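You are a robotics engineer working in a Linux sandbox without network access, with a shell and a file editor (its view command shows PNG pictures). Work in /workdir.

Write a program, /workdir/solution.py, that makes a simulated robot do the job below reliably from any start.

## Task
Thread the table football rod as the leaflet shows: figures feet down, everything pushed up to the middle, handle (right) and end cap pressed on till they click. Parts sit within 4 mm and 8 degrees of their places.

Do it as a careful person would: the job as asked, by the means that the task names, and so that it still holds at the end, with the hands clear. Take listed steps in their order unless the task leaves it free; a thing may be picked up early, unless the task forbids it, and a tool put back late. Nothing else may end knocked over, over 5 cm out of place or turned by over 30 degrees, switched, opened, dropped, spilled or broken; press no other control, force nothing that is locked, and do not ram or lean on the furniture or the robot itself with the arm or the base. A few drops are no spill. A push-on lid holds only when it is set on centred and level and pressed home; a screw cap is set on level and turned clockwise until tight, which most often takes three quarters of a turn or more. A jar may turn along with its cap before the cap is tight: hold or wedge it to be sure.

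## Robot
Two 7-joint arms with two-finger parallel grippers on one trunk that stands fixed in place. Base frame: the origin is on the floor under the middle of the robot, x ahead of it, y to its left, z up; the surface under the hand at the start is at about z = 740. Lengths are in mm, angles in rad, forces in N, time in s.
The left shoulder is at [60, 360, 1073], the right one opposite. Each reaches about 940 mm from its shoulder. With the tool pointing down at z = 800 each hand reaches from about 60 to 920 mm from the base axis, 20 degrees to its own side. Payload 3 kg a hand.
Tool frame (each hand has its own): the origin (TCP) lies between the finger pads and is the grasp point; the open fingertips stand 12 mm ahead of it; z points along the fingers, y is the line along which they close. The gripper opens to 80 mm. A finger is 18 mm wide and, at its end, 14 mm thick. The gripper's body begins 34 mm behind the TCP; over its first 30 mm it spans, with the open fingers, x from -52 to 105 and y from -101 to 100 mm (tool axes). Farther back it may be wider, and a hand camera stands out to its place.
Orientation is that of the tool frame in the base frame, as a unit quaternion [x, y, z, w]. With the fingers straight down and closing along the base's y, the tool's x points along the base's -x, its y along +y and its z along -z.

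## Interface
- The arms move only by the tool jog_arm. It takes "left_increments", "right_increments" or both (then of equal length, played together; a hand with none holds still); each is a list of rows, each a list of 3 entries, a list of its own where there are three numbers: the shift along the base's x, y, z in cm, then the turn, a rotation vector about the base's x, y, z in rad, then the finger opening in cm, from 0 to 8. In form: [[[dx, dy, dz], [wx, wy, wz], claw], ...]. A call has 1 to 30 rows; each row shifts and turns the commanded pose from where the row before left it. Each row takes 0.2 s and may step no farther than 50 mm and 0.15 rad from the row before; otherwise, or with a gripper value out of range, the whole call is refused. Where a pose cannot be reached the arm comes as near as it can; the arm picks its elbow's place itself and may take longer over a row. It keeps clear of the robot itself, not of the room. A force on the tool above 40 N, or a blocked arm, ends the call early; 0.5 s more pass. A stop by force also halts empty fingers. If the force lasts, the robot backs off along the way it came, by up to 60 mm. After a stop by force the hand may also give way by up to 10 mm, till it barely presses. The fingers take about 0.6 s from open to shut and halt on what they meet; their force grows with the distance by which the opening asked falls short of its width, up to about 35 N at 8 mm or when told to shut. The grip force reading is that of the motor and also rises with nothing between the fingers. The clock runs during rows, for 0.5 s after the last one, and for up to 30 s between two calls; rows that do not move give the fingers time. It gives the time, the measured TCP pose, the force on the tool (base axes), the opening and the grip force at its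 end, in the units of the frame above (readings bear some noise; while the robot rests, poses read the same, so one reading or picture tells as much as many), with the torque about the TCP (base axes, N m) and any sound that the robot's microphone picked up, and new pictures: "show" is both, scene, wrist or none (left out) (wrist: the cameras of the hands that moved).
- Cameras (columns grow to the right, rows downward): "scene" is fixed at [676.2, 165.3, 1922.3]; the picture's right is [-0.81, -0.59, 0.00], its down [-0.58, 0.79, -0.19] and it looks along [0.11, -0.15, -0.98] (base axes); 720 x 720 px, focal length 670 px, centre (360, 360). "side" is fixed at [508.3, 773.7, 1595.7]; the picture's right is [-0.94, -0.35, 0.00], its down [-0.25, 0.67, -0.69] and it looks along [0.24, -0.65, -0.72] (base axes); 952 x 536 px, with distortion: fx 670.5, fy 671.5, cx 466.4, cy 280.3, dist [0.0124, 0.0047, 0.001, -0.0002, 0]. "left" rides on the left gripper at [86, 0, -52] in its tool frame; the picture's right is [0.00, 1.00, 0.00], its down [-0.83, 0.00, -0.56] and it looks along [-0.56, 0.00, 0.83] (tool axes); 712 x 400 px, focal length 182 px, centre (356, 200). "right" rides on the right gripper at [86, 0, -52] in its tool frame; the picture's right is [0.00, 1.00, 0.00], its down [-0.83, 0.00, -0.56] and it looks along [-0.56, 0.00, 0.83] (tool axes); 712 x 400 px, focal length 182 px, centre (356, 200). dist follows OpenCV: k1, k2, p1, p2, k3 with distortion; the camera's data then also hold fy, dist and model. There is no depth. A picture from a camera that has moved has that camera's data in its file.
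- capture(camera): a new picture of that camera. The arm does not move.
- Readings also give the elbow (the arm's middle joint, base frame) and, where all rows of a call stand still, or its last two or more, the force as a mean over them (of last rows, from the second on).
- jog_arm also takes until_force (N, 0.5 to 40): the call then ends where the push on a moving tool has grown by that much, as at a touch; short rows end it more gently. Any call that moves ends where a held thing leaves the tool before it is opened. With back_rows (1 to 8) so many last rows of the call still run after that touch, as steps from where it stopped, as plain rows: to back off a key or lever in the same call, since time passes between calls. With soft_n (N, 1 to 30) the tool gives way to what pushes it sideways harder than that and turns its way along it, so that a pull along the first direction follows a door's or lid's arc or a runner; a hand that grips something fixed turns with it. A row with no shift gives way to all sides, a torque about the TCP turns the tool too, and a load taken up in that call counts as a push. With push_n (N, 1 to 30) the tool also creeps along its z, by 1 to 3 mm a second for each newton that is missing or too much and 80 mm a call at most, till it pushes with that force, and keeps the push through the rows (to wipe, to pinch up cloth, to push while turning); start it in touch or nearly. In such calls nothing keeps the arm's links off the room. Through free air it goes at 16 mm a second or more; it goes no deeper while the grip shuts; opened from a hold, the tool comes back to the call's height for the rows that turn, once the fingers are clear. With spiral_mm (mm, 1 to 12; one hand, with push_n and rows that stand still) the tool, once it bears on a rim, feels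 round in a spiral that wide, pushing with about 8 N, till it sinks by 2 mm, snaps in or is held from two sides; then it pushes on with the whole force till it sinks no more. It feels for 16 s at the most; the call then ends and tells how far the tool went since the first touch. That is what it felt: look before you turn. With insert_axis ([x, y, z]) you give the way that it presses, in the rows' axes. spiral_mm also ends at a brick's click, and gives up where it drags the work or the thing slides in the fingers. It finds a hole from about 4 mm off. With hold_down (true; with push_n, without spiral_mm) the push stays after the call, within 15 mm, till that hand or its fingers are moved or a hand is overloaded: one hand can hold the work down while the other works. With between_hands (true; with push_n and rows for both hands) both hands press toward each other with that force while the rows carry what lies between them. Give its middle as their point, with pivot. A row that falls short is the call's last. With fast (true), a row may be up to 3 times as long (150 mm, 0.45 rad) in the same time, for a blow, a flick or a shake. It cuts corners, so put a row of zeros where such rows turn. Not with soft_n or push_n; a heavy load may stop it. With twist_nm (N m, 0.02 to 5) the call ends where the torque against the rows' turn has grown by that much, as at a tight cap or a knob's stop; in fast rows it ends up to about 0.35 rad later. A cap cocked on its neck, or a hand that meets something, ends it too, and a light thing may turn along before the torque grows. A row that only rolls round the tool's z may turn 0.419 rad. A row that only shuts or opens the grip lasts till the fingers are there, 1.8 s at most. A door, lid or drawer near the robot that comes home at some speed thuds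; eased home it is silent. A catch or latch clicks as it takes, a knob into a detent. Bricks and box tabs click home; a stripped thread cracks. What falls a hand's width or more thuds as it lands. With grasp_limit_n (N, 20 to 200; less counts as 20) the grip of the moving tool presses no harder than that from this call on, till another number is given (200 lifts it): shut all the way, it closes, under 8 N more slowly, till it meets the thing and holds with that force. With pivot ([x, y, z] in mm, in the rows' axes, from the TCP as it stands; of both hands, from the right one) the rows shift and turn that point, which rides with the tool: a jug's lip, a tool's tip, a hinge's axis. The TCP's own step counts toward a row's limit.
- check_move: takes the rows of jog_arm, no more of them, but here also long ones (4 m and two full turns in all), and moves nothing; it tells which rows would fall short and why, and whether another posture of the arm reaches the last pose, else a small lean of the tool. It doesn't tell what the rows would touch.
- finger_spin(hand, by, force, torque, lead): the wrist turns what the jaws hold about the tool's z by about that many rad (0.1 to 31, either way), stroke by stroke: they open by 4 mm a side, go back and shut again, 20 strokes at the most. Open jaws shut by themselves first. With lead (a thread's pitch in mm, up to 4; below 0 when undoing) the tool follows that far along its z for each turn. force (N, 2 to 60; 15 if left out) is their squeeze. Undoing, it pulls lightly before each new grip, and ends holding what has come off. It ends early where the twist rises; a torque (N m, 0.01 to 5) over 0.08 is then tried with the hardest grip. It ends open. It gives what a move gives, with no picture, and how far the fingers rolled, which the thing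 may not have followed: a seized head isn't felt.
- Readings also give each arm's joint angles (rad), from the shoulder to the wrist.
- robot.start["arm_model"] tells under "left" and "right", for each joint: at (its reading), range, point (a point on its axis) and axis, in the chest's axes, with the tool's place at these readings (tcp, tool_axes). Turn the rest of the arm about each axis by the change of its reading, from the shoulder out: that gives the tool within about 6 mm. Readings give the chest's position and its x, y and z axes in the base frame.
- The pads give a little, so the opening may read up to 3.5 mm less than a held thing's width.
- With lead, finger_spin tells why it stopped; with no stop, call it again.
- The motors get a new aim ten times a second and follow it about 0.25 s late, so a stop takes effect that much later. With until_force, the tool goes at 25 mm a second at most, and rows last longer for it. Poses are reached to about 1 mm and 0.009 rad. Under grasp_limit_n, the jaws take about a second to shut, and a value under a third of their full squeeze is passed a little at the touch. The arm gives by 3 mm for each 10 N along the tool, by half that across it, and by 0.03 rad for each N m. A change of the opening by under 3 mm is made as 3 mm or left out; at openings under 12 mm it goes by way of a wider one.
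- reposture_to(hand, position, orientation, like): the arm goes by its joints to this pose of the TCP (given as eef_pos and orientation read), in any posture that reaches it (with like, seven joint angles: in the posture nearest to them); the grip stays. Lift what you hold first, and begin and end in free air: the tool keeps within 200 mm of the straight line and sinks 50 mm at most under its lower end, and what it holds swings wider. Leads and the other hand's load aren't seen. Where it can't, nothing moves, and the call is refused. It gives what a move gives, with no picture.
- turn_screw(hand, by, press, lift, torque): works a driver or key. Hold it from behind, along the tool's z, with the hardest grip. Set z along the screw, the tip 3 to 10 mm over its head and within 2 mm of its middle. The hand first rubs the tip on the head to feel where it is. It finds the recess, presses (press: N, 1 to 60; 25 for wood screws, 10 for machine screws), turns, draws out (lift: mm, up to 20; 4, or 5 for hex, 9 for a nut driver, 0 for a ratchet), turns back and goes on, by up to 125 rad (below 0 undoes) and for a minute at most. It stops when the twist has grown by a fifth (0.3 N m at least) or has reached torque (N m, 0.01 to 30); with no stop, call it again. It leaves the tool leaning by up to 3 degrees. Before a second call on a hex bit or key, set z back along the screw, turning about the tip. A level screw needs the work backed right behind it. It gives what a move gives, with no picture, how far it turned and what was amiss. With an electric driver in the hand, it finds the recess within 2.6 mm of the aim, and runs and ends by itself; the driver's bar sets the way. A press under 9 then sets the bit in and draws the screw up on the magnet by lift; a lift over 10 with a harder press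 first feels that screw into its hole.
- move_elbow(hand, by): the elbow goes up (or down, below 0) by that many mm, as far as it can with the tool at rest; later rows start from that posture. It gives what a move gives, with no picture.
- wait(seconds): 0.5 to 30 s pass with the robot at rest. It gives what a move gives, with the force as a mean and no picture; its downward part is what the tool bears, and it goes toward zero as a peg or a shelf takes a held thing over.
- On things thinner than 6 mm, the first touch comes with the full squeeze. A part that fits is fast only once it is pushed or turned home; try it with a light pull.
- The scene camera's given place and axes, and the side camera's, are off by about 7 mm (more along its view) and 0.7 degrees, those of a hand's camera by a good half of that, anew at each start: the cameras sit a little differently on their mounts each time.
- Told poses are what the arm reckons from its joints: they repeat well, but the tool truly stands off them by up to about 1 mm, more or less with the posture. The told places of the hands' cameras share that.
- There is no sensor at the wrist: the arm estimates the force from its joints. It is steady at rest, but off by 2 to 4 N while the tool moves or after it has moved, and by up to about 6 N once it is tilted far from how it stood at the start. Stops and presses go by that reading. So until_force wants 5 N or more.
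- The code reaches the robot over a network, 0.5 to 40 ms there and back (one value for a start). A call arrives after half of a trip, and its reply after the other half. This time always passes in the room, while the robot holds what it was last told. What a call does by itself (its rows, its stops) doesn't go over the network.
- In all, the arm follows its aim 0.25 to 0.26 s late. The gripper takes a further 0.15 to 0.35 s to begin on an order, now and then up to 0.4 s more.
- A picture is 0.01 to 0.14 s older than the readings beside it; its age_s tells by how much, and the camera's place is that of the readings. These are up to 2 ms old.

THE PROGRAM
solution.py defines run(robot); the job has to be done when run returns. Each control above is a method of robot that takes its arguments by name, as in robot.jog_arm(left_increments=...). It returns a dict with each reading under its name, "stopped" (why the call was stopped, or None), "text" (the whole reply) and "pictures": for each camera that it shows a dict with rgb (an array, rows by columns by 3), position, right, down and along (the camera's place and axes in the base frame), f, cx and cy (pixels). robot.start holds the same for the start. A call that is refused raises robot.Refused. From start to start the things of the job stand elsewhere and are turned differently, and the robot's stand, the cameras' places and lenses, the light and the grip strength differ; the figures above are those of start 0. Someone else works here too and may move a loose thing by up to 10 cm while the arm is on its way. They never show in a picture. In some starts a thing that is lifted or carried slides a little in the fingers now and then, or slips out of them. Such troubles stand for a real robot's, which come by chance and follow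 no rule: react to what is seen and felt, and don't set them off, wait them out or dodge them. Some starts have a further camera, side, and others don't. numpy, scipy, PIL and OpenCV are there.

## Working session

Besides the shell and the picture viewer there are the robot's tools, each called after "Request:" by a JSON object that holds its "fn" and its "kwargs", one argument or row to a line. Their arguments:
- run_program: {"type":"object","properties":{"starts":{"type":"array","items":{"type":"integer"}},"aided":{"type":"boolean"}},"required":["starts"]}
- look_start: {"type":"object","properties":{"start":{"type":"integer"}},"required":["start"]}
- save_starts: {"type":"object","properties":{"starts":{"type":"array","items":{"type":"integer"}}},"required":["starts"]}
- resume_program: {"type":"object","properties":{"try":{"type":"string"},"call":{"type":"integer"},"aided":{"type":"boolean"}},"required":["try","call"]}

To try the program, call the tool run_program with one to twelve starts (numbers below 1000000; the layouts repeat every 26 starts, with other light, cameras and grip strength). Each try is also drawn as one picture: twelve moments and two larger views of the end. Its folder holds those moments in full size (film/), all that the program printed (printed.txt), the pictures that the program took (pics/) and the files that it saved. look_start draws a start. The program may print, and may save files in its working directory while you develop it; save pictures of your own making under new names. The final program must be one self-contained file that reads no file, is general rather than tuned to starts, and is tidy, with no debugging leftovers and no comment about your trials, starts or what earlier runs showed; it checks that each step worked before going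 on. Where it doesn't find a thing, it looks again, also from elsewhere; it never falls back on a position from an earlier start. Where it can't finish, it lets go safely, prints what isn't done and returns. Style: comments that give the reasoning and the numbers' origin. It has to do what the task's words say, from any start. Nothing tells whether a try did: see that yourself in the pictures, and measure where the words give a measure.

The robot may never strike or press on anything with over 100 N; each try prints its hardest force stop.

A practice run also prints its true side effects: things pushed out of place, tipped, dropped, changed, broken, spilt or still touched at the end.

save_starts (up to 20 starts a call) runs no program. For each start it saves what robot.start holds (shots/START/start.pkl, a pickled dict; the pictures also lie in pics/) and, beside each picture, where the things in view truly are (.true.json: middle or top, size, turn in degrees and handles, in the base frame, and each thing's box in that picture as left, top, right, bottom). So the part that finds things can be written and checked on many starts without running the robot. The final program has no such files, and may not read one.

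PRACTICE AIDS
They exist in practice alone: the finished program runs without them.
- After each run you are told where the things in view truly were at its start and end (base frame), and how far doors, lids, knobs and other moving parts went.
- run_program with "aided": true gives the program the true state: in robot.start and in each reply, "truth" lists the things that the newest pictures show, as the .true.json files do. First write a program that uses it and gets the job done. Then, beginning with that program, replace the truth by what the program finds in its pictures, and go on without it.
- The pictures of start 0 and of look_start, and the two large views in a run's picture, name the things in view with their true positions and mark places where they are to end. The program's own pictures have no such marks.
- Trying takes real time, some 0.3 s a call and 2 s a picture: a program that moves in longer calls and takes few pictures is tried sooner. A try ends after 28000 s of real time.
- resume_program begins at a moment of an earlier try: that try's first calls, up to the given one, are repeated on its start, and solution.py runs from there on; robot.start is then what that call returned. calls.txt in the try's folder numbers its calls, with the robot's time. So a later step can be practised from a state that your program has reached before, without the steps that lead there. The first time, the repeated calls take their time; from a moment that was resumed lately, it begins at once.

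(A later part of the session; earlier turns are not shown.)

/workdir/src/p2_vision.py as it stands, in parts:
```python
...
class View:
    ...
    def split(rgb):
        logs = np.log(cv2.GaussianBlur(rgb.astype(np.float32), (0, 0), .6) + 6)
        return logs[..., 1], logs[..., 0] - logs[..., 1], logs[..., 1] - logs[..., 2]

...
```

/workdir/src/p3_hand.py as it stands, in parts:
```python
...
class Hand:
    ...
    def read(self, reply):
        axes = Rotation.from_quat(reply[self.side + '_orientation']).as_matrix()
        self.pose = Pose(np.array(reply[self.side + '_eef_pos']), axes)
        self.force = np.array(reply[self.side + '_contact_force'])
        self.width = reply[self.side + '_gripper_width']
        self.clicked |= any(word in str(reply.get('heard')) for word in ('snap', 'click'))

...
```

Request:
{"fn": "run_program", "kwargs": {
  "starts": [214,215,216,217,218,219,220,221,222,223,224,225],
  "aided": true
}}

```text
start 214: the program ran to its end; ended at 2548 s after 1778 calls; force stops 1, the hardest at 40 N; side effects: none; picture: runs/028_start214/film.png
truly, at the start (base frame, mm): football figure middle [775.0, -17.0, 800.0], turned -99.0 degrees; spacer tube middle [693.0, -50.0, 759.0], turned -99.0 degrees; football figure middle [766.0, -77.0, 800.0], turned -99.0 degrees; nylon washer middle [757.0, -131.0, 763.0], turned -99.0 degrees; buffer spring middle [675.0, -164.0, 758.0], turned -99.0 degrees; nylon washer middle [750.0, -177.0, 763.0], turned -99.0 degrees; rubber bumper middle [665.0, -231.0, 762.0], turned -99.0 degrees; rod bearing middle [655.0, -292.0, 765.0], turned -99.0 degrees; football figure middle [712.0, 131.0, 800.0], turned -105.0 degrees; spacer tube middle [650.0, 194.0, 759.0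], turned -105.0 degrees; football figure middle [727.0, 189.0, 800.0], turned -105.0 degrees; nylon washer middle [741.0, 243.0, 763.0], turned -105.0 degrees; buffer spring middle [679.0, 305.0, 758.0], turned -105.0 degrees; nylon washer middle [753.0, 288.0, 763.0], turned -105.0 degrees; rubber bumper middle [696.0, 371.0, 762.0], turned -105.0 degrees; rod bearing middle [711.0, 431.0, 765.0], turned -105.0 degrees
truly, at the end (base frame, mm): football figure middle [820.0, 10.0, 834.0], turned -90.0 degrees; spacer tube middle [820.0, -59.0, 854.0], turned -90.0 degrees; football figure middle [820.0, -129.0, 834.0], turned -90.0 degrees; nylon washer middle [820.0, -144.0, 854.0], turned -90.0 degrees; buffer spring middle [820.0, -166.0, 854.0], turned -90.0 degrees; nylon washer middle [820.0, -189.0, 854.0], turned 90.0 degrees; rubber bumper middle [820.0, -202.0, 854.0], turned -90.0 degrees; rod bearing middle [820.0, -228.0, 855.0], turned -90.0 degrees; football figure middle [820.0, 150.0, 834.0], turned -90.0 degrees; spacer tube middle [820.0, 220.0, 854.0], turned -90.0 degrees; football figure middle [629.0, 559.0, 752.0], turned -94.0 degrees; nylon washer middle [820.0, 280.0, 854.0], turned -90.0 degrees; buffer spring middle [820.0, 303.0, 854.0], turned -90.0 degrees; nylon washer middle [929.0, 455.0, 756.0], turned -109.0 degrees; rubber bumper middle [820.0, 334.0, 854.0], turned -90.0 degrees; rod bearing middle [820.0, 360.0, 854.0], turned -90.0 degrees
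SKIP left figure the figure would not go to its place
SKIP left washer the washer is not to be found
SKIP left cap the cap would not go to its place

start 215: the program ran to its end; ended at 1329 s after 908 calls; force stops 0; side effects: none; picture: runs/028_start215/film.png
truly, at the start (base frame, mm): football figure middle [699.0, 40.0, 800.0], turned -89.0 degrees; spacer tube middle [624.0, -7.0, 759.0], turned -89.0 degrees; football figure middle [700.0, -20.0, 800.0], turned -89.0 degrees; nylon washer middle [701.0, -75.0, 763.0], turned -89.0 degrees; buffer spring middle [626.0, -122.0, 758.0], turned -89.0 degrees; nylon washer middle [702.0, -122.0, 763.0], turned -89.0 degrees; rubber bumper middle [628.0, -190.0, 762.0], turned -89.0 degrees; rod bearing middle [629.0, -252.0, 765.0], turned -89.0 degrees; football figure middle [691.0, 121.0, 800.0], turned -102.0 degrees; spacer tube middle [626.0, 181.0, 759.0], turned -102.0 degrees; football figure middle [704.0, 179.0, 800.0], turned -102.0 degrees; nylon washer middle [716.0, 233.0, 763.0], turned -102.0 degrees; buffer spring middle [651.0, 293.0, 758.0], turned -102.0 degrees; nylon washer middle [726.0, 279.0, 763.0], turned -102.0 degrees; rubber bumper middle [666.0, 360.0, 762.0], turned -102.0 degrees; rod bearing middle [679.0, 420.0, 765.0], turned -102.0 degrees
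truly, at the end (base frame, mm): football figure middle [820.0, 10.0, 834.0], turned -90.0 degrees; spacer tube middle [820.0, -59.0, 854.0], turned -90.0 degrees; football figure middle [820.0, -129.0, 834.0], turned 90.0 degrees; nylon washer middle [820.0, -144.0, 854.0], turned -90.0 degrees; buffer spring middle [820.0, -166.0, 854.0], turned -90.0 degrees; nylon washer middle [820.0, -189.0, 854.0], turned -90.0 degrees; rubber bumper middle [820.0, -202.0, 854.0], turned -90.0 degrees; rod bearing middle [820.0, -228.0, 854.0], turned -90.0 degrees; football figure middle [820.0, 150.0, 834.0], turned -90.0 degrees; spacer tube middle [820.0, 220.0, 854.0], turned 90.0 degrees; football figure middle [820.0, 290.0, 834.0], turned -90.0 degrees; nylon washer middle [820.0, 304.0, 854.0], turned -90.0 degrees; buffer spring middle [833.0, 508.0, 751.0], turned -90.0 degrees; nylon washer middle [820.0, 309.0, 854.0], turned -90.0 degrees; rubber bumper middle [820.0, 323.0, 854.0], turned -90.0 degrees; rod bearing middle [820.0, 349.0, 854.0], turned -90.0 degrees
SKIP left spring the spring lies where the hand cannot take it

start 216: the program ran to its end; ended at 1571 s after 1259 calls; force stops 1, the hardest at 40 N; side effects: rod right player on the floor; picture: runs/028_start216/film.png
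truly, at the start (base frame, mm): football figure middle [706.0, 33.0, 800.0], turned -84.0 degrees; spacer tube middle [635.0, -20.0, 759.0], turned -84.0 degrees; football figure middle [712.0, -27.0, 800.0], turned -84.0 degrees; nylon washer middle [718.0, -81.0, 763.0], turned -84.0 degrees; buffer spring middle [647.0, -134.0, 758.0], turned -84.0 degrees; nylon washer middle [723.0, -128.0, 763.0], turned -84.0 degrees; rubber bumper middle [654.0, -202.0, 762.0], turned -84.0 degrees; rod bearing middle [661.0, -263.0, 765.0], turned -84.0 degrees; football figure middle [707.0, 134.0, 800.0], turned -87.0 degrees; spacer tube middle [629.0, 175.0, 759.0], turned -87.0 degrees; football figure middle [704.0, 194.0, 800.0], turned -87.0 degrees; nylon washer middle [701.0, 249.0, 763.0], turned -87.0 degrees; buffer spring middle [623.0, 290.0, 758.0], turned -87.0 degrees; nylon washer middle [699.0, 295.0, 763.0], turned -87.0 degrees; rubber bumper middle [620.0, 358.0, 762.0], turned -87.0 degrees; rod bearing middle [617.0, 420.0, 765.0], turned -87.0 degrees
truly, at the end (base frame, mm): football figure middle [820.0, 10.0, 834.0], turned -90.0 degrees; spacer tube middle [820.0, -60.0, 854.0], turned -90.0 degrees; football figure middle [743.0, 11.0, 11.0], turned -2.0 degrees; nylon washer middle [820.0, -120.0, 854.0], turned -90.0 degrees; buffer spring middle [820.0, -143.0, 854.0], turned -90.0 degrees; nylon washer middle [820.0, -165.0, 854.0], turned -90.0 degrees; rubber bumper middle [820.0, -179.0, 854.0], turned -90.0 degrees; rod bearing middle [820.0, -205.0, 854.0], turned -90.0 degrees; football figure middle [820.0, 150.0, 834.0], turned -90.0 degrees; spacer tube middle [820.0, 220.0, 854.0], turned -90.0 degrees; football figure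 middle [820.0, 290.0, 834.0], turned -90.0 degrees; nylon washer middle [820.0, 304.0, 854.0], turned -90.0 degrees; buffer spring middle [820.0, 327.0, 854.0], turned -90.0 degrees; nylon washer middle [937.0, 310.0, 756.0], turned -72.0 degrees; rubber bumper middle [613.0, 358.0, 763.0], turned -90.0 degrees; rod bearing middle [612.0, 420.0, 766.0], turned -90.0 degrees
SKIP right figure the figure is not to be found
SKIP right handle the handle is not to be found
SKIP left washer the washer lies where the hand cannot take it
The left half is not done: the arm did not get there.

start 217: the program ran to its end; ended at 1103 s after 750 calls; force stops 0; side effects: none; picture: runs/028_start217/film.png
truly, at the start (base frame, mm): football figure middle [700.0, 29.0, 800.0], turned -70.0 degrees; spacer tube middle [644.0, -40.0, 759.0], turned -70.0 degrees; football figure middle [721.0, -28.0, 800.0], turned -70.0 degrees; nylon washer middle [740.0, -79.0, 763.0], turned -70.0 degrees; buffer spring middle [684.0, -148.0, 758.0], turned -70.0 degrees; nylon washer middle [756.0, -123.0, 763.0], turned -70.0 degrees; rubber bumper middle [708.0, -212.0, 762.0], turned -70.0 degrees; rod bearing middle [729.0, -270.0, 765.0], turned -70.0 degrees; football figure middle [757.0, 187.0, 800.0], turned -79.0 degrees; spacer tube middle [674.0, 217.0, 759.0], turned -79.0 degrees; football figure middle [746.0, 246.0, 800.0], turned -79.0 degrees; nylon washer middle [735.0, 300.0, 763.0], turned -79.0 degrees; buffer spring middle [652.0, 329.0, 758.0], turned -79.0 degrees; nylon washer middle [726.0, 346.0, 763.0], turned -79.0 degrees; rubber bumper middle [639.0, 396.0, 762.0], turned -79.0 degrees; rod bearing middle [627.0, 457.0, 765.0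], turned -79.0 degrees
truly, at the end (base frame, mm): football figure middle [820.0, 10.0, 834.0], turned -90.0 degrees; spacer tube middle [820.0, -60.0, 854.0], turned -90.0 degrees; football figure middle [820.0, -130.0, 834.0], turned -90.0 degrees; nylon washer middle [820.0, -144.0, 854.0], turned 90.0 degrees; buffer spring middle [820.0, -167.0, 854.0], turned -90.0 degrees; nylon washer middle [820.0, -189.0, 854.0], turned -90.0 degrees; rubber bumper middle [820.0, -203.0, 854.0], turned -90.0 degrees; rod bearing middle [820.0, -336.0, 758.0], turned -89.0 degrees; football figure middle [820.0, 150.0, 834.0], turned -90.0 degrees; spacer tube middle [820.0, 220.0, 854.0], turned -90.0 degrees; football figure middle [863.0, 565.0, 751.0], turned -4.0 degrees; nylon washer middle [820.0, 280.0, 854.0], turned -90.0 degrees; buffer spring middle [820.0, 303.0, 854.0], turned -90.0 degrees; nylon washer middle [820.0, 325.0, 854.0], turned -90.0 degrees; rubber bumper middle [820.0, 339.0, 854.0], turned -90.0 degrees; rod bearing middle [820.0, 365.0, 854.0], turned -90.0 degrees
SKIP right bearing the bearing lies where the hand cannot take it
SKIP left figure the figure lies where the hand cannot take it

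start 218: the program ran to its end; ended at 1335 s after 918 calls; force stops 0; side effects: rod right bumper on the floor; picture: runs/028_start218/film.png
truly, at the start (base frame, mm): football figure middle [723.0, 10.0, 800.0], turned -92.0 degrees; spacer tube middle [645.0, -32.0, 759.0], turned -92.0 degrees; football figure middle [720.0, -50.0, 800.0], turned -92.0 degrees; nylon washer middle [718.0, -105.0, 763.0], turned -92.0 degrees; buffer spring middle [640.0, -147.0, 758.0], turned -92.0 degrees; nylon washer middle [716.0, -152.0, 763.0], turned -92.0 degrees; rubber bumper middle [637.0, -215.0, 762.0], turned -92.0 degrees; rod bearing middle [635.0, -277.0, 765.0], turned -92.0 degrees; football figure middle [695.0, 214.0, 800.0], turned -103.0 degrees; spacer tube middle [631.0, 276.0, 759.0], turned -103.0 degrees; football figure middle [709.0, 273.0, 800.0], turned -103.0 degrees; nylon washer middle [722.0, 326.0, 763.0], turned -103.0 degrees; buffer spring middle [658.0, 388.0, 758.0], turned -103.0 degrees; nylon washer middle [732.0, 372.0, 763.0], turned -103.0 degrees; rubber bumper middle [674.0, 454.0, 762.0], turned -103.0 degrees; rod bearing middle [688.0, 514.0, 765.0], turned -103.0 degrees
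truly, at the end (base frame, mm): football figure middle [820.0, 10.0, 834.0], turned 90.0 degrees; spacer tube middle [820.0, -59.0, 854.0], turned 90.0 degrees; football figure middle [842.0, -343.0, 752.0], turned 41.0 degrees; nylon washer middle [820.0, -120.0, 854.0], turned -90.0 degrees; buffer spring middle [820.0, -142.0, 854.0], turned -90.0 degrees; nylon washer middle [820.0, -165.0, 854.0], turned -90.0 degrees; rubber bumper middle [454.0, -570.0, 15.0], turned -151.0 degrees; rod bearing middle [820.0, -184.0, 854.0], turned -90.0 degrees; football figure middle [820.0, 150.0, 834.0], turned -90.0 degrees; spacer tube middle [820.0, 220.0, 854.0], turned 90.0 degrees; football figure middle [820.0, 290.0, 834.0], turned -90.0 degrees; nylon washer middle [820.0, 304.0, 854.0], turned -90.0 degrees; buffer spring middle [820.0, 327.0, 854.0], turned -90.0 degrees; nylon washer middle [820.0, 349.0, 854.0], turned -90.0 degrees; rubber bumper middle [820.0, 363.0, 854.0], turned -90.0 degrees; rod bearing middle [820.0, 389.0, 854.0], turned -90.0 degrees
SKIP right figure the figure lies where the hand cannot take it
SKIP right bumper the bumper is not to be found

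start 219: the program ran to its end; ended at 2785 s after 2825 calls; force stops 0; side effects: rod right bumper on the floor; rod grip on the floor; ball was pushed out of place; picture: runs/028_start219/film.png
truly, at the start (base frame, mm): football figure middle [767.0, -17.0, 800.0], turned -104.0 degrees; spacer tube middle [682.0, -42.0, 759.0], turned -104.0 degrees; football figure middle [752.0, -75.0, 800.0], turned -104.0 degrees; nylon washer middle [739.0, -128.0, 763.0], turned -104.0 degrees; buffer spring middle [654.0, -153.0, 758.0], turned -104.0 degrees; nylon washer middle [727.0, -174.0, 763.0], turned -104.0 degrees; rubber bumper middle [637.0, -219.0, 762.0], turned -104.0 degrees; rod bearing middle [622.0, -279.0, 765.0], turned -104.0 degrees; football figure middle [705.0, 111.0, 800.0], turned -94.0 degrees; spacer tube middle [632.0, 161.0, 759.0], turned -94.0 degrees; football figure middle [709.0, 171.0, 800.0], turned -94.0 degrees; nylon washer middle [713.0, 226.0, 763.0], turned -94.0 degrees; buffer spring middle [640.0, 276.0, 758.0], turned -94.0 degrees; nylon washer middle [716.0, 273.0, 763.0], turned -94.0 degrees; rubber bumper middle [644.0, 344.0, 762.0], turned -94.0 degrees; rod bearing middle [649.0, 405.0, 765.0], turned -94.0 degrees
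truly, at the end (base frame, mm): football figure middle [820.0, 10.0, 834.0], turned -90.0 degrees; spacer tube middle [918.0, -299.0, 751.0], turned -64.0 degrees; football figure middle [820.0, -14.0, 834.0], turned -90.0 degrees; nylon washer middle [820.0, -28.0, 854.0], turned -90.0 degrees; buffer spring middle [820.0, -51.0, 854.0], turned 90.0 degrees; nylon washer middle [628.0, 489.0, 742.0], turned -130.0 degrees; rubber bumper middle [-45.0, -220.0, 14.0], turned 178.0 degrees; rod bearing middle [820.0, -87.0, 854.0], turned 90.0 degrees; football figure middle [820.0, 150.0, 834.0], turned -90.0 degrees; spacer tube middle [820.0, 220.0, 854.0], turned -90.0 degrees; football figure middle [820.0, 290.0, 834.0], turned -90.0 degrees; nylon washer middle [820.0, 304.0, 854.0], turned -90.0 degrees; buffer spring middle [820.0, 327.0, 854.0], turned -90.0 degrees; nylon washer middle [820.0, 349.0, 854.0], turned -90.0 degrees; rubber bumper middle [999.0, 230.0, 755.0], turned 156.0 degrees; rod bearing middle [820.0, 367.0, 854.0], turned -90.0 degrees
SKIP right tube the tube lies where the hand cannot take it
SKIP right washer the washer would not go to its place
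SKIP right bumper the bumper is not to be found
SKIP right handle the handle is not to be found
SKIP left bumper the bumper is not to be found

start 220: the program ran to its end; ended at 793 s after 621 calls; force stops 0; side effects: none; picture: runs/028_start220/film.png
truly, at the start (base frame, mm): football figure middle [713.0, 83.0, 800.0], turned -90.0 degrees; spacer tube middle [637.0, 37.0, 759.0], turned -90.0 degrees; football figure middle [713.0, 23.0, 800.0], turned -90.0 degrees; nylon washer middle [714.0, -32.0, 763.0], turned -90.0 degrees; buffer spring middle [638.0, -78.0, 758.0], turned -90.0 degrees; nylon washer middle [714.0, -79.0, 763.0], turned -90.0 degrees; rubber bumper middle [638.0, -146.0, 762.0], turned -90.0 degrees; rod bearing middle [639.0, -208.0, 765.0], turned -90.0 degrees; football figure middle [740.0, 228.0, 800.0], turned -81.0 degrees; spacer tube middle [658.0, 260.0, 759.0], turned -81.0 degrees; football figure middle [730.0, 287.0, 800.0], turned -81.0 degrees; nylon washer middle [721.0, 341.0, 763.0], turned -81.0 degrees; buffer spring middle [639.0, 373.0, 758.0], turned -81.0 degrees; nylon washer middle [714.0, 387.0, 763.0], turned -81.0 degrees; rubber bumper middle [628.0, 440.0, 762.0], turned -81.0 degrees; rod bearing middle [618.0, 502.0, 765.0], turned -81.0 degrees
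truly, at the end (base frame, mm): football figure middle [820.0, -300.0, 834.0], turned 90.0 degrees; spacer tube middle [638.0, 38.0, 759.0], turned -90.0 degrees; football figure middle [712.0, 22.0, 800.0], turned -90.0 degrees; nylon washer middle [712.0, -33.0, 763.0], turned -90.0 degrees; buffer spring middle [636.0, -77.0, 759.0], turned -90.0 degrees; nylon washer middle [712.0, -80.0, 763.0], turned -91.0 degrees; rubber bumper middle [635.0, -145.0, 763.0], turned -91.0 degrees; rod bearing middle [634.0, -207.0, 765.0], turned -93.0 degrees; football figure middle [820.0, 150.0, 834.0], turned -90.0 degrees; spacer tube middle [820.0, 220.0, 854.0], turned -90.0 degrees; football figure middle [820.0, 290.0, 834.0], turned -90.0 degrees; nylon washer middle [820.0, 304.0, 854.0], turned -90.0 degrees; buffer spring middle [820.0, 327.0, 854.0], turned -90.0 degrees; nylon washer middle [930.0, 509.0, 756.0], turned -93.0 degrees; rubber bumper middle [820.0, 358.0, 854.0], turned -90.0 degrees; rod bearing middle [820.0, 384.0, 854.0], turned -90.0 degrees
SKIP right figure the figure would not go to its place
The right half is not done: the arm did not get there.
SKIP left washer the washer is not to be found

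start 221: the program ran to its end; ended at 2215 s after 1428 calls; force stops 0; side effects: none; picture: runs/028_start221/film.png
truly, at the start (base frame, mm): football figure middle [770.0, -19.0, 800.0], turned -88.0 degrees; spacer tube middle [696.0, -67.0, 759.0], turned -88.0 degrees; football figure middle [773.0, -79.0, 800.0], turned -88.0 degrees; nylon washer middle [775.0, -134.0, 763.0], turned -88.0 degrees; buffer spring middle [701.0, -181.0, 758.0], turned -88.0 degrees; nylon washer middle [777.0, -181.0, 763.0], turned -88.0 degrees; rubber bumper middle [703.0, -249.0, 762.0], turned -88.0 degrees; rod bearing middle [705.0, -311.0, 765.0], turned -88.0 degrees; football figure middle [725.0, 228.0, 800.0], turned -94.0 degrees; spacer tube middle [652.0, 278.0, 759.0], turned -94.0 degrees; football figure middle [729.0, 288.0, 800.0], turned -94.0 degrees; nylon washer middle [733.0, 343.0, 763.0], turned -94.0 degrees; buffer spring middle [660.0, 393.0, 758.0], turned -94.0 degrees; nylon washer middle [736.0, 390.0, 763.0], turned -94.0 degrees; rubber bumper middle [664.0, 461.0, 762.0], turned -94.0 degrees; rod bearing middle [668.0, 523.0, 765.0], turned -94.0 degrees
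truly, at the end (base frame, mm): football figure middle [820.0, 10.0, 834.0], turned 90.0 degrees; spacer tube middle [820.0, -59.0, 854.0], turned -90.0 degrees; football figure middle [820.0, -129.0, 834.0], turned -90.0 degrees; nylon washer middle [820.0, -144.0, 854.0], turned -90.0 degrees; buffer spring middle [617.0, -371.0, 751.0], turned -82.0 degrees; nylon washer middle [820.0, -149.0, 854.0], turned -90.0 degrees; rubber bumper middle [820.0, -162.0, 854.0], turned -90.0 degrees; rod bearing middle [820.0, -189.0, 854.0], turned -90.0 degrees; football figure middle [820.0, 150.0, 834.0], turned 90.0 degrees; spacer tube middle [820.0, 220.0, 854.0], turned 90.0 degrees; football figure middle [773.0, 482.0, 752.0], turned 81.0 degrees; nylon washer middle [820.0, 280.0, 854.0], turned -90.0 degrees; buffer spring middle [820.0, 303.0, 854.0], turned -90.0 degrees; nylon washer middle [820.0, 325.0, 854.0], turned -90.0 degrees; rubber bumper middle [644.0, 612.0, 751.0], turned 98.0 degrees; rod bearing middle [820.0, 343.0, 854.0], turned -90.0 degrees
SKIP right spring the spring lies where the hand cannot take it
SKIP left figure the figure would not go to its place
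SKIP left bumper the bumper would not go to its place

start 222: the program ran to its end; ended at 1685 s after 1194 calls; force stops 0; side effects: none; picture: runs/028_start222/film.png
truly, at the start (base frame, mm): football figure middle [700.0, 88.0, 800.0], turned -70.0 degrees; spacer tube middle [644.0, 19.0, 759.0], turned -70.0 degrees; football figure middle [720.0, 31.0, 800.0], turned -70.0 degrees; nylon washer middle [739.0, -21.0, 763.0], turned -70.0 degrees; buffer spring middle [683.0, -89.0, 758.0], turned -70.0 degrees; nylon washer middle [755.0, -65.0, 763.0], turned -70.0 degrees; rubber bumper middle [706.0, -153.0, 762.0], turned -70.0 degrees; rod bearing middle [727.0, -211.0, 765.0], turned -70.0 degrees; football figure middle [763.0, 225.0, 800.0], turned -81.0 degrees; spacer tube middle [681.0, 258.0, 759.0], turned -81.0 degrees; football figure middle [754.0, 285.0, 800.0], turned -81.0 degrees; nylon washer middle [745.0, 339.0, 763.0], turned -81.0 degrees; buffer spring middle [663.0, 372.0, 758.0], turned -81.0 degrees; nylon washer middle [738.0, 385.0, 763.0], turned -81.0 degrees; rubber bumper middle [652.0, 439.0, 762.0], turned -81.0 degrees; rod bearing middle [643.0, 500.0, 765.0], turned -81.0 degrees
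truly, at the end (base frame, mm): football figure middle [820.0, 10.0, 834.0], turned -90.0 degrees; spacer tube middle [820.0, -59.0, 854.0], turned -90.0 degrees; football figure middle [820.0, -129.0, 834.0], turned 90.0 degrees; nylon washer middle [766.0, -342.0, 742.0], turned -32.0 degrees; buffer spring middle [820.0, -161.0, 854.0], turned -90.0 degrees; nylon washer middle [820.0, -184.0, 854.0], turned -90.0 degrees; rubber bumper middle [820.0, -197.0, 854.0], turned -90.0 degrees; rod bearing middle [820.0, -224.0, 854.0], turned -90.0 degrees; football figure middle [820.0, 150.0, 834.0], turned -90.0 degrees; spacer tube middle [826.0, 558.0, 751.0], turned -90.0 degrees; football figure middle [820.0, 174.0, 834.0], turned 90.0 degrees; nylon washer middle [820.0, 189.0, 854.0], turned -90.0 degrees; buffer spring middle [820.0, 211.0, 854.0], turned -90.0 degrees; nylon washer middle [648.0, 581.0, 742.0], turned 12.0 degrees; rubber bumper middle [820.0, 243.0, 854.0], turned -90.0 degrees; rod bearing middle [848.0, 199.0, 758.0], turned -8.0 degrees
SKIP right washer the washer lies where the hand cannot take it
SKIP left tube the tube is not to be found
SKIP left washer the washer would not go to its place
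SKIP left bearing the bearing lies where the hand cannot take it

start 223: the program ran to its end; ended at 1235 s after 886 calls; force stops 1, the hardest at 48 N; side effects: rod right spacer on the floor; picture: runs/028_start223/film.png
truly, at the start (base frame, mm): football figure middle [712.0, 30.0, 800.0], turned -85.0 degrees; spacer tube middle [640.0, -22.0, 759.0], turned -85.0 degrees; football figure middle [717.0, -30.0, 800.0], turned -85.0 degrees; nylon washer middle [722.0, -85.0, 763.0], turned -85.0 degrees; buffer spring middle [650.0, -137.0, 758.0], turned -85.0 degrees; nylon washer middle [726.0, -132.0, 763.0], turned -85.0 degrees; rubber bumper middle [657.0, -204.0, 762.0], turned -85.0 degrees; rod bearing middle [662.0, -266.0, 765.0], turned -85.0 degrees; football figure middle [797.0, 227.0, 800.0], turned -71.0 degrees; spacer tube middle [711.0, 246.0, 759.0], turned -71.0 degrees; football figure middle [778.0, 284.0, 800.0], turned -71.0 degrees; nylon washer middle [760.0, 337.0, 763.0], turned -71.0 degrees; buffer spring middle [674.0, 355.0, 758.0], turned -71.0 degrees; nylon washer middle [746.0, 381.0, 763.0], turned -71.0 degrees; rubber bumper middle [653.0, 420.0, 762.0], turned -71.0 degrees; rod bearing middle [633.0, 478.0, 765.0], turned -71.0 degrees
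truly, at the end (base frame, mm): football figure middle [820.0, -130.0, 834.0], turned 90.0 degrees; spacer tube middle [520.0, -449.0, 11.0], turned -50.0 degrees; football figure middle [709.0, -24.0, 800.0], turned -84.0 degrees; nylon washer middle [715.0, -79.0, 764.0], turned -85.0 degrees; buffer spring middle [642.0, -131.0, 759.0], turned -85.0 degrees; nylon washer middle [719.0, -126.0, 764.0], turned -85.0 degrees; rubber bumper middle [648.0, -198.0, 763.0], turned -86.0 degrees; rod bearing middle [653.0, -260.0, 765.0], turned -85.0 degrees; football figure middle [820.0, 150.0, 834.0], turned 90.0 degrees; spacer tube middle [820.0, 220.0, 854.0], turned -90.0 degrees; football figure middle [820.0, 290.0, 834.0], turned -90.0 degrees; nylon washer middle [820.0, 304.0, 854.0], turned -90.0 degrees; buffer spring middle [829.0, 499.0, 760.0], turned -84.0 degrees; nylon washer middle [820.0, 309.0, 854.0], turned -90.0 degrees; rubber bumper middle [820.0, 323.0, 855.0], turned -90.0 degrees; rod bearing middle [791.0, 413.0, 757.0], turned 139.0 degrees
SKIP right tube the tube is not to be found
The right half is not done: the arm did not get there.
SKIP left spring the spring would not go to its place
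SKIP left bearing the bearing lies where the hand cannot take it

start 224: the program ran to its end; ended at 1445 s after 1034 calls; force stops 0; side effects: none; picture: runs/028_start224/film.png
truly, at the start (base frame, mm): football figure middle [717.0, -6.0, 800.0], turned -88.0 degrees; spacer tube middle [643.0, -54.0, 759.0], turned -88.0 degrees; football figure middle [720.0, -66.0, 800.0], turned -88.0 degrees; nylon washer middle [722.0, -121.0, 763.0], turned -88.0 degrees; buffer spring middle [647.0, -169.0, 758.0], turned -88.0 degrees; nylon washer middle [723.0, -168.0, 763.0], turned -88.0 degrees; rubber bumper middle [650.0, -237.0, 762.0], turned -88.0 degrees; rod bearing middle [652.0, -299.0, 765.0], turned -88.0 degrees; football figure middle [726.0, 180.0, 800.0], turned -98.0 degrees; spacer tube middle [657.0, 236.0, 759.0], turned -98.0 degrees; football figure middle [735.0, 239.0, 800.0], turned -98.0 degrees; nylon washer middle [743.0, 294.0, 763.0], turned -98.0 degrees; buffer spring middle [674.0, 349.0, 758.0], turned -98.0 degrees; nylon washer middle [750.0, 340.0, 763.0], turned -98.0 degrees; rubber bumper middle [684.0, 417.0, 762.0], turned -98.0 degrees; rod bearing middle [693.0, 478.0, 765.0], turned -98.0 degrees
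truly, at the end (base frame, mm): football figure middle [820.0, 10.0, 834.0], turned 90.0 degrees; spacer tube middle [820.0, -59.0, 854.0], turned -90.0 degrees; football figure middle [820.0, -129.0, 834.0], turned -90.0 degrees; nylon washer middle [820.0, -144.0, 854.0], turned -90.0 degrees; buffer spring middle [820.0, -166.0, 854.0], turned 90.0 degrees; nylon washer middle [820.0, -189.0, 854.0], turned -90.0 degrees; rubber bumper middle [820.0, -202.0, 854.0], turned -90.0 degrees; rod bearing middle [820.0, -228.0, 854.0], turned -90.0 degrees; football figure middle [820.0, 150.0, 834.0], turned -90.0 degrees; spacer tube middle [652.0, 234.0, 759.0], turned -99.0 degrees; football figure middle [820.0, 174.0, 834.0], turned 90.0 degrees; nylon washer middle [820.0, 189.0, 854.0], turned -90.0 degrees; buffer spring middle [820.0, 212.0, 854.0], turned -90.0 degrees; nylon washer middle [820.0, 234.0, 854.0], turned -90.0 degrees; rubber bumper middle [820.0, 248.0, 854.0], turned -90.0 degrees; rod bearing middle [820.0, 275.0, 854.0], turned -90.0 degrees
SKIP left tube the tube is not to be found
SKIP left cap the cap lies where the hand cannot take it

start 225: the program ran to its end; ended at 754 s after 528 calls; force stops 0; side effects: none; picture: runs/028_start225/film.png
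truly, at the start (base frame, mm): football figure middle [700.0, 69.0, 800.0], turned -86.0 degrees; spacer tube middle [628.0, 19.0, 759.0], turned -86.0 degrees; football figure middle [705.0, 10.0, 800.0], turned -86.0 degrees; nylon washer middle [709.0, -45.0, 763.0], turned -86.0 degrees; buffer spring middle [636.0, -96.0, 758.0], turned -86.0 degrees; nylon washer middle [712.0, -92.0, 763.0], turned -86.0 degrees; rubber bumper middle [641.0, -163.0, 762.0], turned -86.0 degrees; rod bearing middle [646.0, -225.0, 765.0], turned -86.0 degrees; football figure middle [710.0, 146.0, 800.0], turned -90.0 degrees; spacer tube middle [634.0, 191.0, 759.0], turned -90.0 degrees; football figure middle [710.0, 206.0, 800.0], turned -90.0 degrees; nylon washer middle [710.0, 261.0, 763.0], turned -90.0 degrees; buffer spring middle [634.0, 306.0, 758.0], turned -90.0 degrees; nylon washer middle [710.0, 308.0, 763.0], turned -90.0 degrees; rubber bumper middle [634.0, 374.0, 762.0], turned -90.0 degrees; rod bearing middle [635.0, 436.0, 765.0], turned -90.0 degrees
truly, at the end (base frame, mm): football figure middle [821.0, -132.0, 835.0], turned -90.0 degrees; spacer tube middle [654.0, -226.0, 759.0], turned -90.0 degrees; football figure middle [686.0, 9.0, 800.0], turned -90.0 degrees; nylon washer middle [686.0, -46.0, 764.0], turned -90.0 degrees; buffer spring middle [611.0, -91.0, 758.0], turned -90.0 degrees; nylon washer middle [687.0, -93.0, 764.0], turned -90.0 degrees; rubber bumper middle [611.0, -159.0, 763.0], turned -90.0 degrees; rod bearing middle [611.0, -221.0, 766.0], turned -90.0 degrees; football figure middle [820.0, 150.0, 834.0], turned -90.0 degrees; spacer tube middle [820.0, 220.0, 854.0], turned -90.0 degrees; football figure middle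 [820.0, 290.0, 834.0], turned 90.0 degrees; nylon washer middle [820.0, 304.0, 854.0], turned -90.0 degrees; buffer spring middle [820.0, 327.0, 854.0], turned -90.0 degrees; nylon washer middle [844.0, 509.0, 742.0], turned -158.0 degrees; rubber bumper middle [820.0, 358.0, 854.0], turned -90.0 degrees; rod bearing middle [820.0, 384.0, 854.0], turned -90.0 degrees
SKIP right tube the tube is not to be found
The right half is not done: the arm did not get there.
SKIP left washer the washer lies where the hand cannot take it
```

```bash
cd /workdir && cat > dev/drops.py <<'EOF'
import sys,glob,re,numpy as np
for run in sorted(glob.glob(f'/workdir/runs/{sys.argv[1]}*')):
    N=open(run+'/notes.txt').read().split('\n');ep=None;E=[]
    for l in N:
        m=re.match(r'\[(\d+) (\d+)\]\s+(.*)',l)
        if not m: continue
        n,t,s=m.groups()
        d=re.match(r'DROP (\w+) row \d+ \[(.*)\]',s);r=re.match(r'(\w) TROUBLE (\w+) (.*)',s)
        if (d or r) and ep is None: ep=dict(n=n,part=(d.group(1) if d else r.group(2)),at=np.round([float(x) for x in re.findall(r'-?[\d.]+',d.group(2))]).astype(int) if d else 'real',tr=[],land=None,plans=0)
        if ep is None: continue
        if r: ep['tr'].append(re.sub(r"Trouble\(|'|the |stopped in row \d+ \(\w+ hand\): ",'',r.group(3))[:14])
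        if ' plan ' in s: ep['plans']+=1
        c=re.match(r'\w close \w+ \[(.*?)\] x\[(.*?)\] z\[(.*?)\] (\S+) \[(.*)\]',s)
        if c and ep['land'] is None and c.group(5).count('True')*2>=c.group(5).count(',')+1: ep['land']=(np.round([float(x) for x in c.group(1).split()]).astype(int).tolist(),int(c.group(2).split()[2]))
        if re.match(r'\w (home|press) ',s) or (re.match(r'\w seen figure',s) and float(s.split()[-1])>.45 and float(s.split()[3])<160) or s.startswith('SKIP'):
            ep['out']='OK' if not s.startswith('SKIP') else 'FAIL '+s.split("'")[1][-14:];ep['m']=n;E.append(ep);ep=None
    for e in E:
        if len(sys.argv)>2 and not eval(sys.argv[2]): continue
        tr=e['tr'][1:];from collections import Counter
        print(run[-3:],f"{e['n']}-{e['m']}",e['part'],str(e['at']).replace('  ',' '),'->',e['land'],e['out'],e['plans'] or '',dict(Counter(tr)) or '')
EOF
python3 dev/drops.py 028 > v/drops028.txt; wc -l v/drops028.txt; grep -c FAIL v/drops028.txt; cat v/drops028.txt | sed 's/ \+/ /g; s/, /,/g' | cut -c1-170
```

```text
103 v/drops028.txt
32
214 108-170 spring [ 725 -359 840] -> ([726,-361,748],-3) OK 1 
214 181-252 washer [ 670 -359 818] -> ([640,-364,743],100) OK 2 
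214 263-323 bumper [ 650 -359 807] -> ([665,-300,761],0) OK 1 
214 335-377 bearing [ 819 -327 856] -> ([736,-266,758],-3) OK 1 
214 388-450 handle [ 797 -384 857] -> ([808,-389,753],0) OK 1 
214 510-586 figure [644 316 863] -> ([590,264,758],-100) OK 2 
214 611-999 figure [820 502 859] -> ([773,602,752],-100) FAIL o to its place 12 {'arm did not ge': 1,'figure does no': 1,'held thing lef': 1,'there is no fr': 10}
214 1027-1088 spring [642 355 798] -> ([645,300,757],0) OK 1 
214 1099-1398 washer [697 520 823] -> None FAIL ot to be found {'fingers missed': 2}
214 1443-1761 cap [774 519 862] -> ([768,505,752],0) FAIL o to its place 13 {'cap does not g': 1,'fingers missed': 12}
215 41-85 figure [ 722 -360 858] -> ([767,-374,753],3) OK 1 
215 111-156 figure [ 644 -303 857] -> ([645,-241,820],0) OK 1 
215 163-222 washer [ 646 -303 806] -> ([660,-247,764],0) OK 1 
215 267-295 bumper [ 632 -190 798] -> ([613,-190,762],0) OK 
215 306-406 bearing [ 820 -358 856] -> ([832,-480,754],100) OK 2 {'there is no fr': 1}
215 500-543 tube [721 520 856] -> ([718,556,752],3) OK 1 
215 554-625 figure [640 436 856] -> ([646,402,819],3) OK 2 {'held thing lef': 1}
215 650-676 spring [819 494 862] -> ([820,508,750],0) FAIL cannot take it {'fingers missed': 1}
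215 749-791 bearing [750 520 842] -> ([778,520,758],0) OK 1 
215 802-871 cap [690 437 782] -> ([690,378,757],0) OK 2 {'fingers missed': 1}
216 58-118 tube [ 674 -359 849] -> ([658,-405,750],0) OK 2 {'tube is not wh': 1}
216 129-191 figure [649 -25 846] -> None FAIL ot to be found 
216 202-230 washer [670 -80 807] -> ([688,-82,763],0) OK 
216 241-308 spring [ 653 -156 798] -> ([654,-131,756],0) OK 1 
216 315-341 washer real -> ([684,-130,763],3) OK 
216 386-424 handle [ 774 -384 857] -> None FAIL ot to be found 
216 478-530 figure [650 131 863] -> ([686,62,760],-98) OK 1 
216 555-599 figure [700 520 852] -> ([715,470,752],10) OK 1 
216 623-682 spring [632 291 798] -> ([663,292,757],0) OK 1 
216 689-1251 washer real -> ([853,32,753],3) FAIL cannot take it {'arm did not ge': 6}
217 76-120 figure [ 664 -360 858] -> ([699,-364,753],3) OK 1 
217 127-170 washer [ 640 -330 806] -> ([653,-272,750],100) OK 1 
217 215-275 bumper [ 645 -285 806] -> ([653,-221,762],0) OK 1 
217 287-304 bearing [ 820 -345 855] -> ([819,-336,758],3) FAIL cannot take it 
217 315-355 handle [ 776 -385 856] -> ([772,-391,756],0) OK 1 
217 447-508 figure [821 502 859] -> ([862,585,755],-77) FAIL cannot take it 
217 536-605 spring [799 514 864] -> ([807,520,752],10) OK 1 {'fingers missed': 3}
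217 616-643 washer [648 333 798] -> ([687,336,764],0) OK 
217 671-716 bearing [821 502 857] -> ([806,646,758],0) OK 1 
218 41-192 figure [ 696 -359 864] -> ([645,-450,751],-100) OK 5 {'there is no fr': 5}
218 200-244 tube [ 643 -109 846] -> ([644,-89,759],0) OK 1 
218 255-274 figure [ 776 -360 864] -> ([852,-332,752],-100) FAIL cannot take it 
218 302-362 spring [ 648 -148 807] -> ([664,-149,757],0) OK 1 
218 373-429 washer [ 775 -359 859] -> ([770,-359,756],-7) OK 1 
218 440-516 bumper [ 798 -350 860] -> None FAIL ot to be found 
218 527-586 bearing [ 653 -336 806] -> ([651,-280,766],3) OK 1 
218 675-780 tube [641 378 847] -> ([641,372,761],0) OK 4 {'fingers met so': 3}
219 58-78 tube [ 725 -360 863] -> ([918,-300,750],0) FAIL cannot take it 
219 124-167 spring [ 775 -360 862] -> ([771,-360,748],0) OK 1 
219 179-422 washer [ 645 -190 799] -> ([633,-162,763],0) FAIL o to its place 13 {'washer is not ': 13}
219 435-520 bumper [ 820 -328 859] -> None FAIL ot to be found 
219 532-580 bearing [ 820 -357 857] -> ([845,-431,758],-3) OK 1 
219 591-619 handle [ 682 -385 807] -> None FAIL ot to be found 
219 726-849 washer [645 228 798] -> ([680,-161,764],0) OK 2 {'there is no fr': 1}
219 895-2743 bumper [820 488 860] -> None FAIL ot to be found {'arm did not ge': 15}
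219 2754-2789 bearing [642 414 784] -> ([612,400,766],0) OK 
220 41-137 figure [ 648 -299 864] -> ([588,-269,750],-100) FAIL o to its place 1 {'arm did not ge': 18}
220 190-234 figure [702 519 864] -> ([743,515,753],10) OK 1 
220 241-304 tube [651 226 863] -> ([655,262,760],3) OK 2 {'fingers missed': 1}
220 331-391 washer [647 412 798] -> ([644,377,765],3) OK 1 
220 419-540 washer [723 520 833] -> None FAIL ot to be found 
221 41-138 figure [ 776 -360 863] -> ([787,-409,750],-100) OK 1 
221 146-207 tube [645 -90 847] -> ([646,-64,760],0) OK 2 {'tube is not wh': 1}
221 251-266 spring [ 671 -360 818] -> ([617,-371,750],0) FAIL cannot take it 
221 336-396 bumper [ 644 -304 799] -> ([639,-249,762],0) OK 1 
221 407-435 bearing [ 644 -323 798] -> ([606,-306,766],0) OK 
221 510-556 figure [775 520 863] -> ([768,652,753],17) OK 1 
221 563-635 tube [775 521 863] -> ([750,556,750],0) OK 1 
221 646-967 figure [696 520 853] -> ([641,432,758],-100) FAIL o to its place 13 {'there is no fr': 13}
221 1030-1365 bumper [643 491 799] -> ([641,434,758],100) FAIL o to its place 13 {'there is no fr': 13}
221 1396-1409 cap [821 489 862] -> None OK 
222 59-102 tube [626 67 845] -> ([609,32,758],0) OK 
222 113-176 figure [ 645 -271 864] -> ([646,-225,820],0) OK 1 
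222 183-199 washer [ 820 -333 858] -> ([766,-342,743],100) FAIL cannot take it 
222 227-267 washer [ 647 -359 799] -> ([647,-340,756],0) OK 1 
222 393-526 tube [797 517 861] -> None FAIL ot to be found 
222 537-618 figure [646 410 848] -> ([635,358,820],0) OK 1 
222 642-683 spring [750 520 849] -> ([712,518,758],3) OK 1 
222 694-1046 washer [649 492 805] -> ([648,458,750],100) FAIL o to its place 13 {'fingers missed': 1,'there is no fr': 12}
222 1058-1115 bumper [650 519 798] -> ([651,459,762],0) OK 1 
222 1127-1144 bearing [820 503 856] -> ([844,199,760],7) FAIL cannot take it 
222 1157-1169 cap [819 489 860] -> None OK 
223 41-214 figure [640 27 857] -> ([631,32,819],-3) OK 2 {'figure does no': 1}
223 222-293 tube [ 590 -360 838] -> None FAIL ot to be found 
223 346-562 figure [648 317 863] -> ([667,278,820],24) OK 4 {'figure does no': 2,'figure is not ': 1}
223 569-611 tube [699 520 862] -> ([648,558,754],-10) OK 1 
223 655-760 spring [820 510 862] -> None FAIL o to its place {'fingers missed': 13}
223 833-848 bearing [752 520 842] -> ([768,399,760],14) FAIL cannot take it 
224 41-198 figure [ 672 -359 857] -> ([647,-352,811],3) OK 3 {'figure does no': 1,'figure is not ': 1}
224 223-270 figure [ 797 -351 857] -> ([769,-446,749],-100) OK 1 
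224 277-305 washer [ 671 -120 806] -> ([691,-120,764],0) OK 
224 316-384 spring [ 726 -360 839] -> ([738,-430,748],0) OK 1 
224 412-471 bumper [ 646 -360 800] -> ([642,-308,762],0) OK 1 
224 563-607 figure [748 520 856] -> ([726,427,753],-14) OK 1 
224 610-833 tube real -> None FAIL ot to be found {'arm did not ge': 1}
224 844-887 figure [747 520 856] -> ([698,591,754],14) OK 1 
224 988-1007 cap [820 510 861] -> ([849,496,751],-10) FAIL cannot take it 
225 59-145 tube [ 648 -240 848] -> None FAIL ot to be found 
225 225-306 figure [647 464 847] -> ([649,414,819],3) OK 1 
225 347-372 washer [820 491 858] -> ([843,510,742],100) FAIL cannot take it 
225 383-411 bumper [629 375 799] -> ([611,372,762],0) OK 
225 422-466 bearing [819 518 856] -> ([772,507,760],10) OK 1 
225 488-515 cap [685 441 782] -> ([685,406,759],-10) OK 
```

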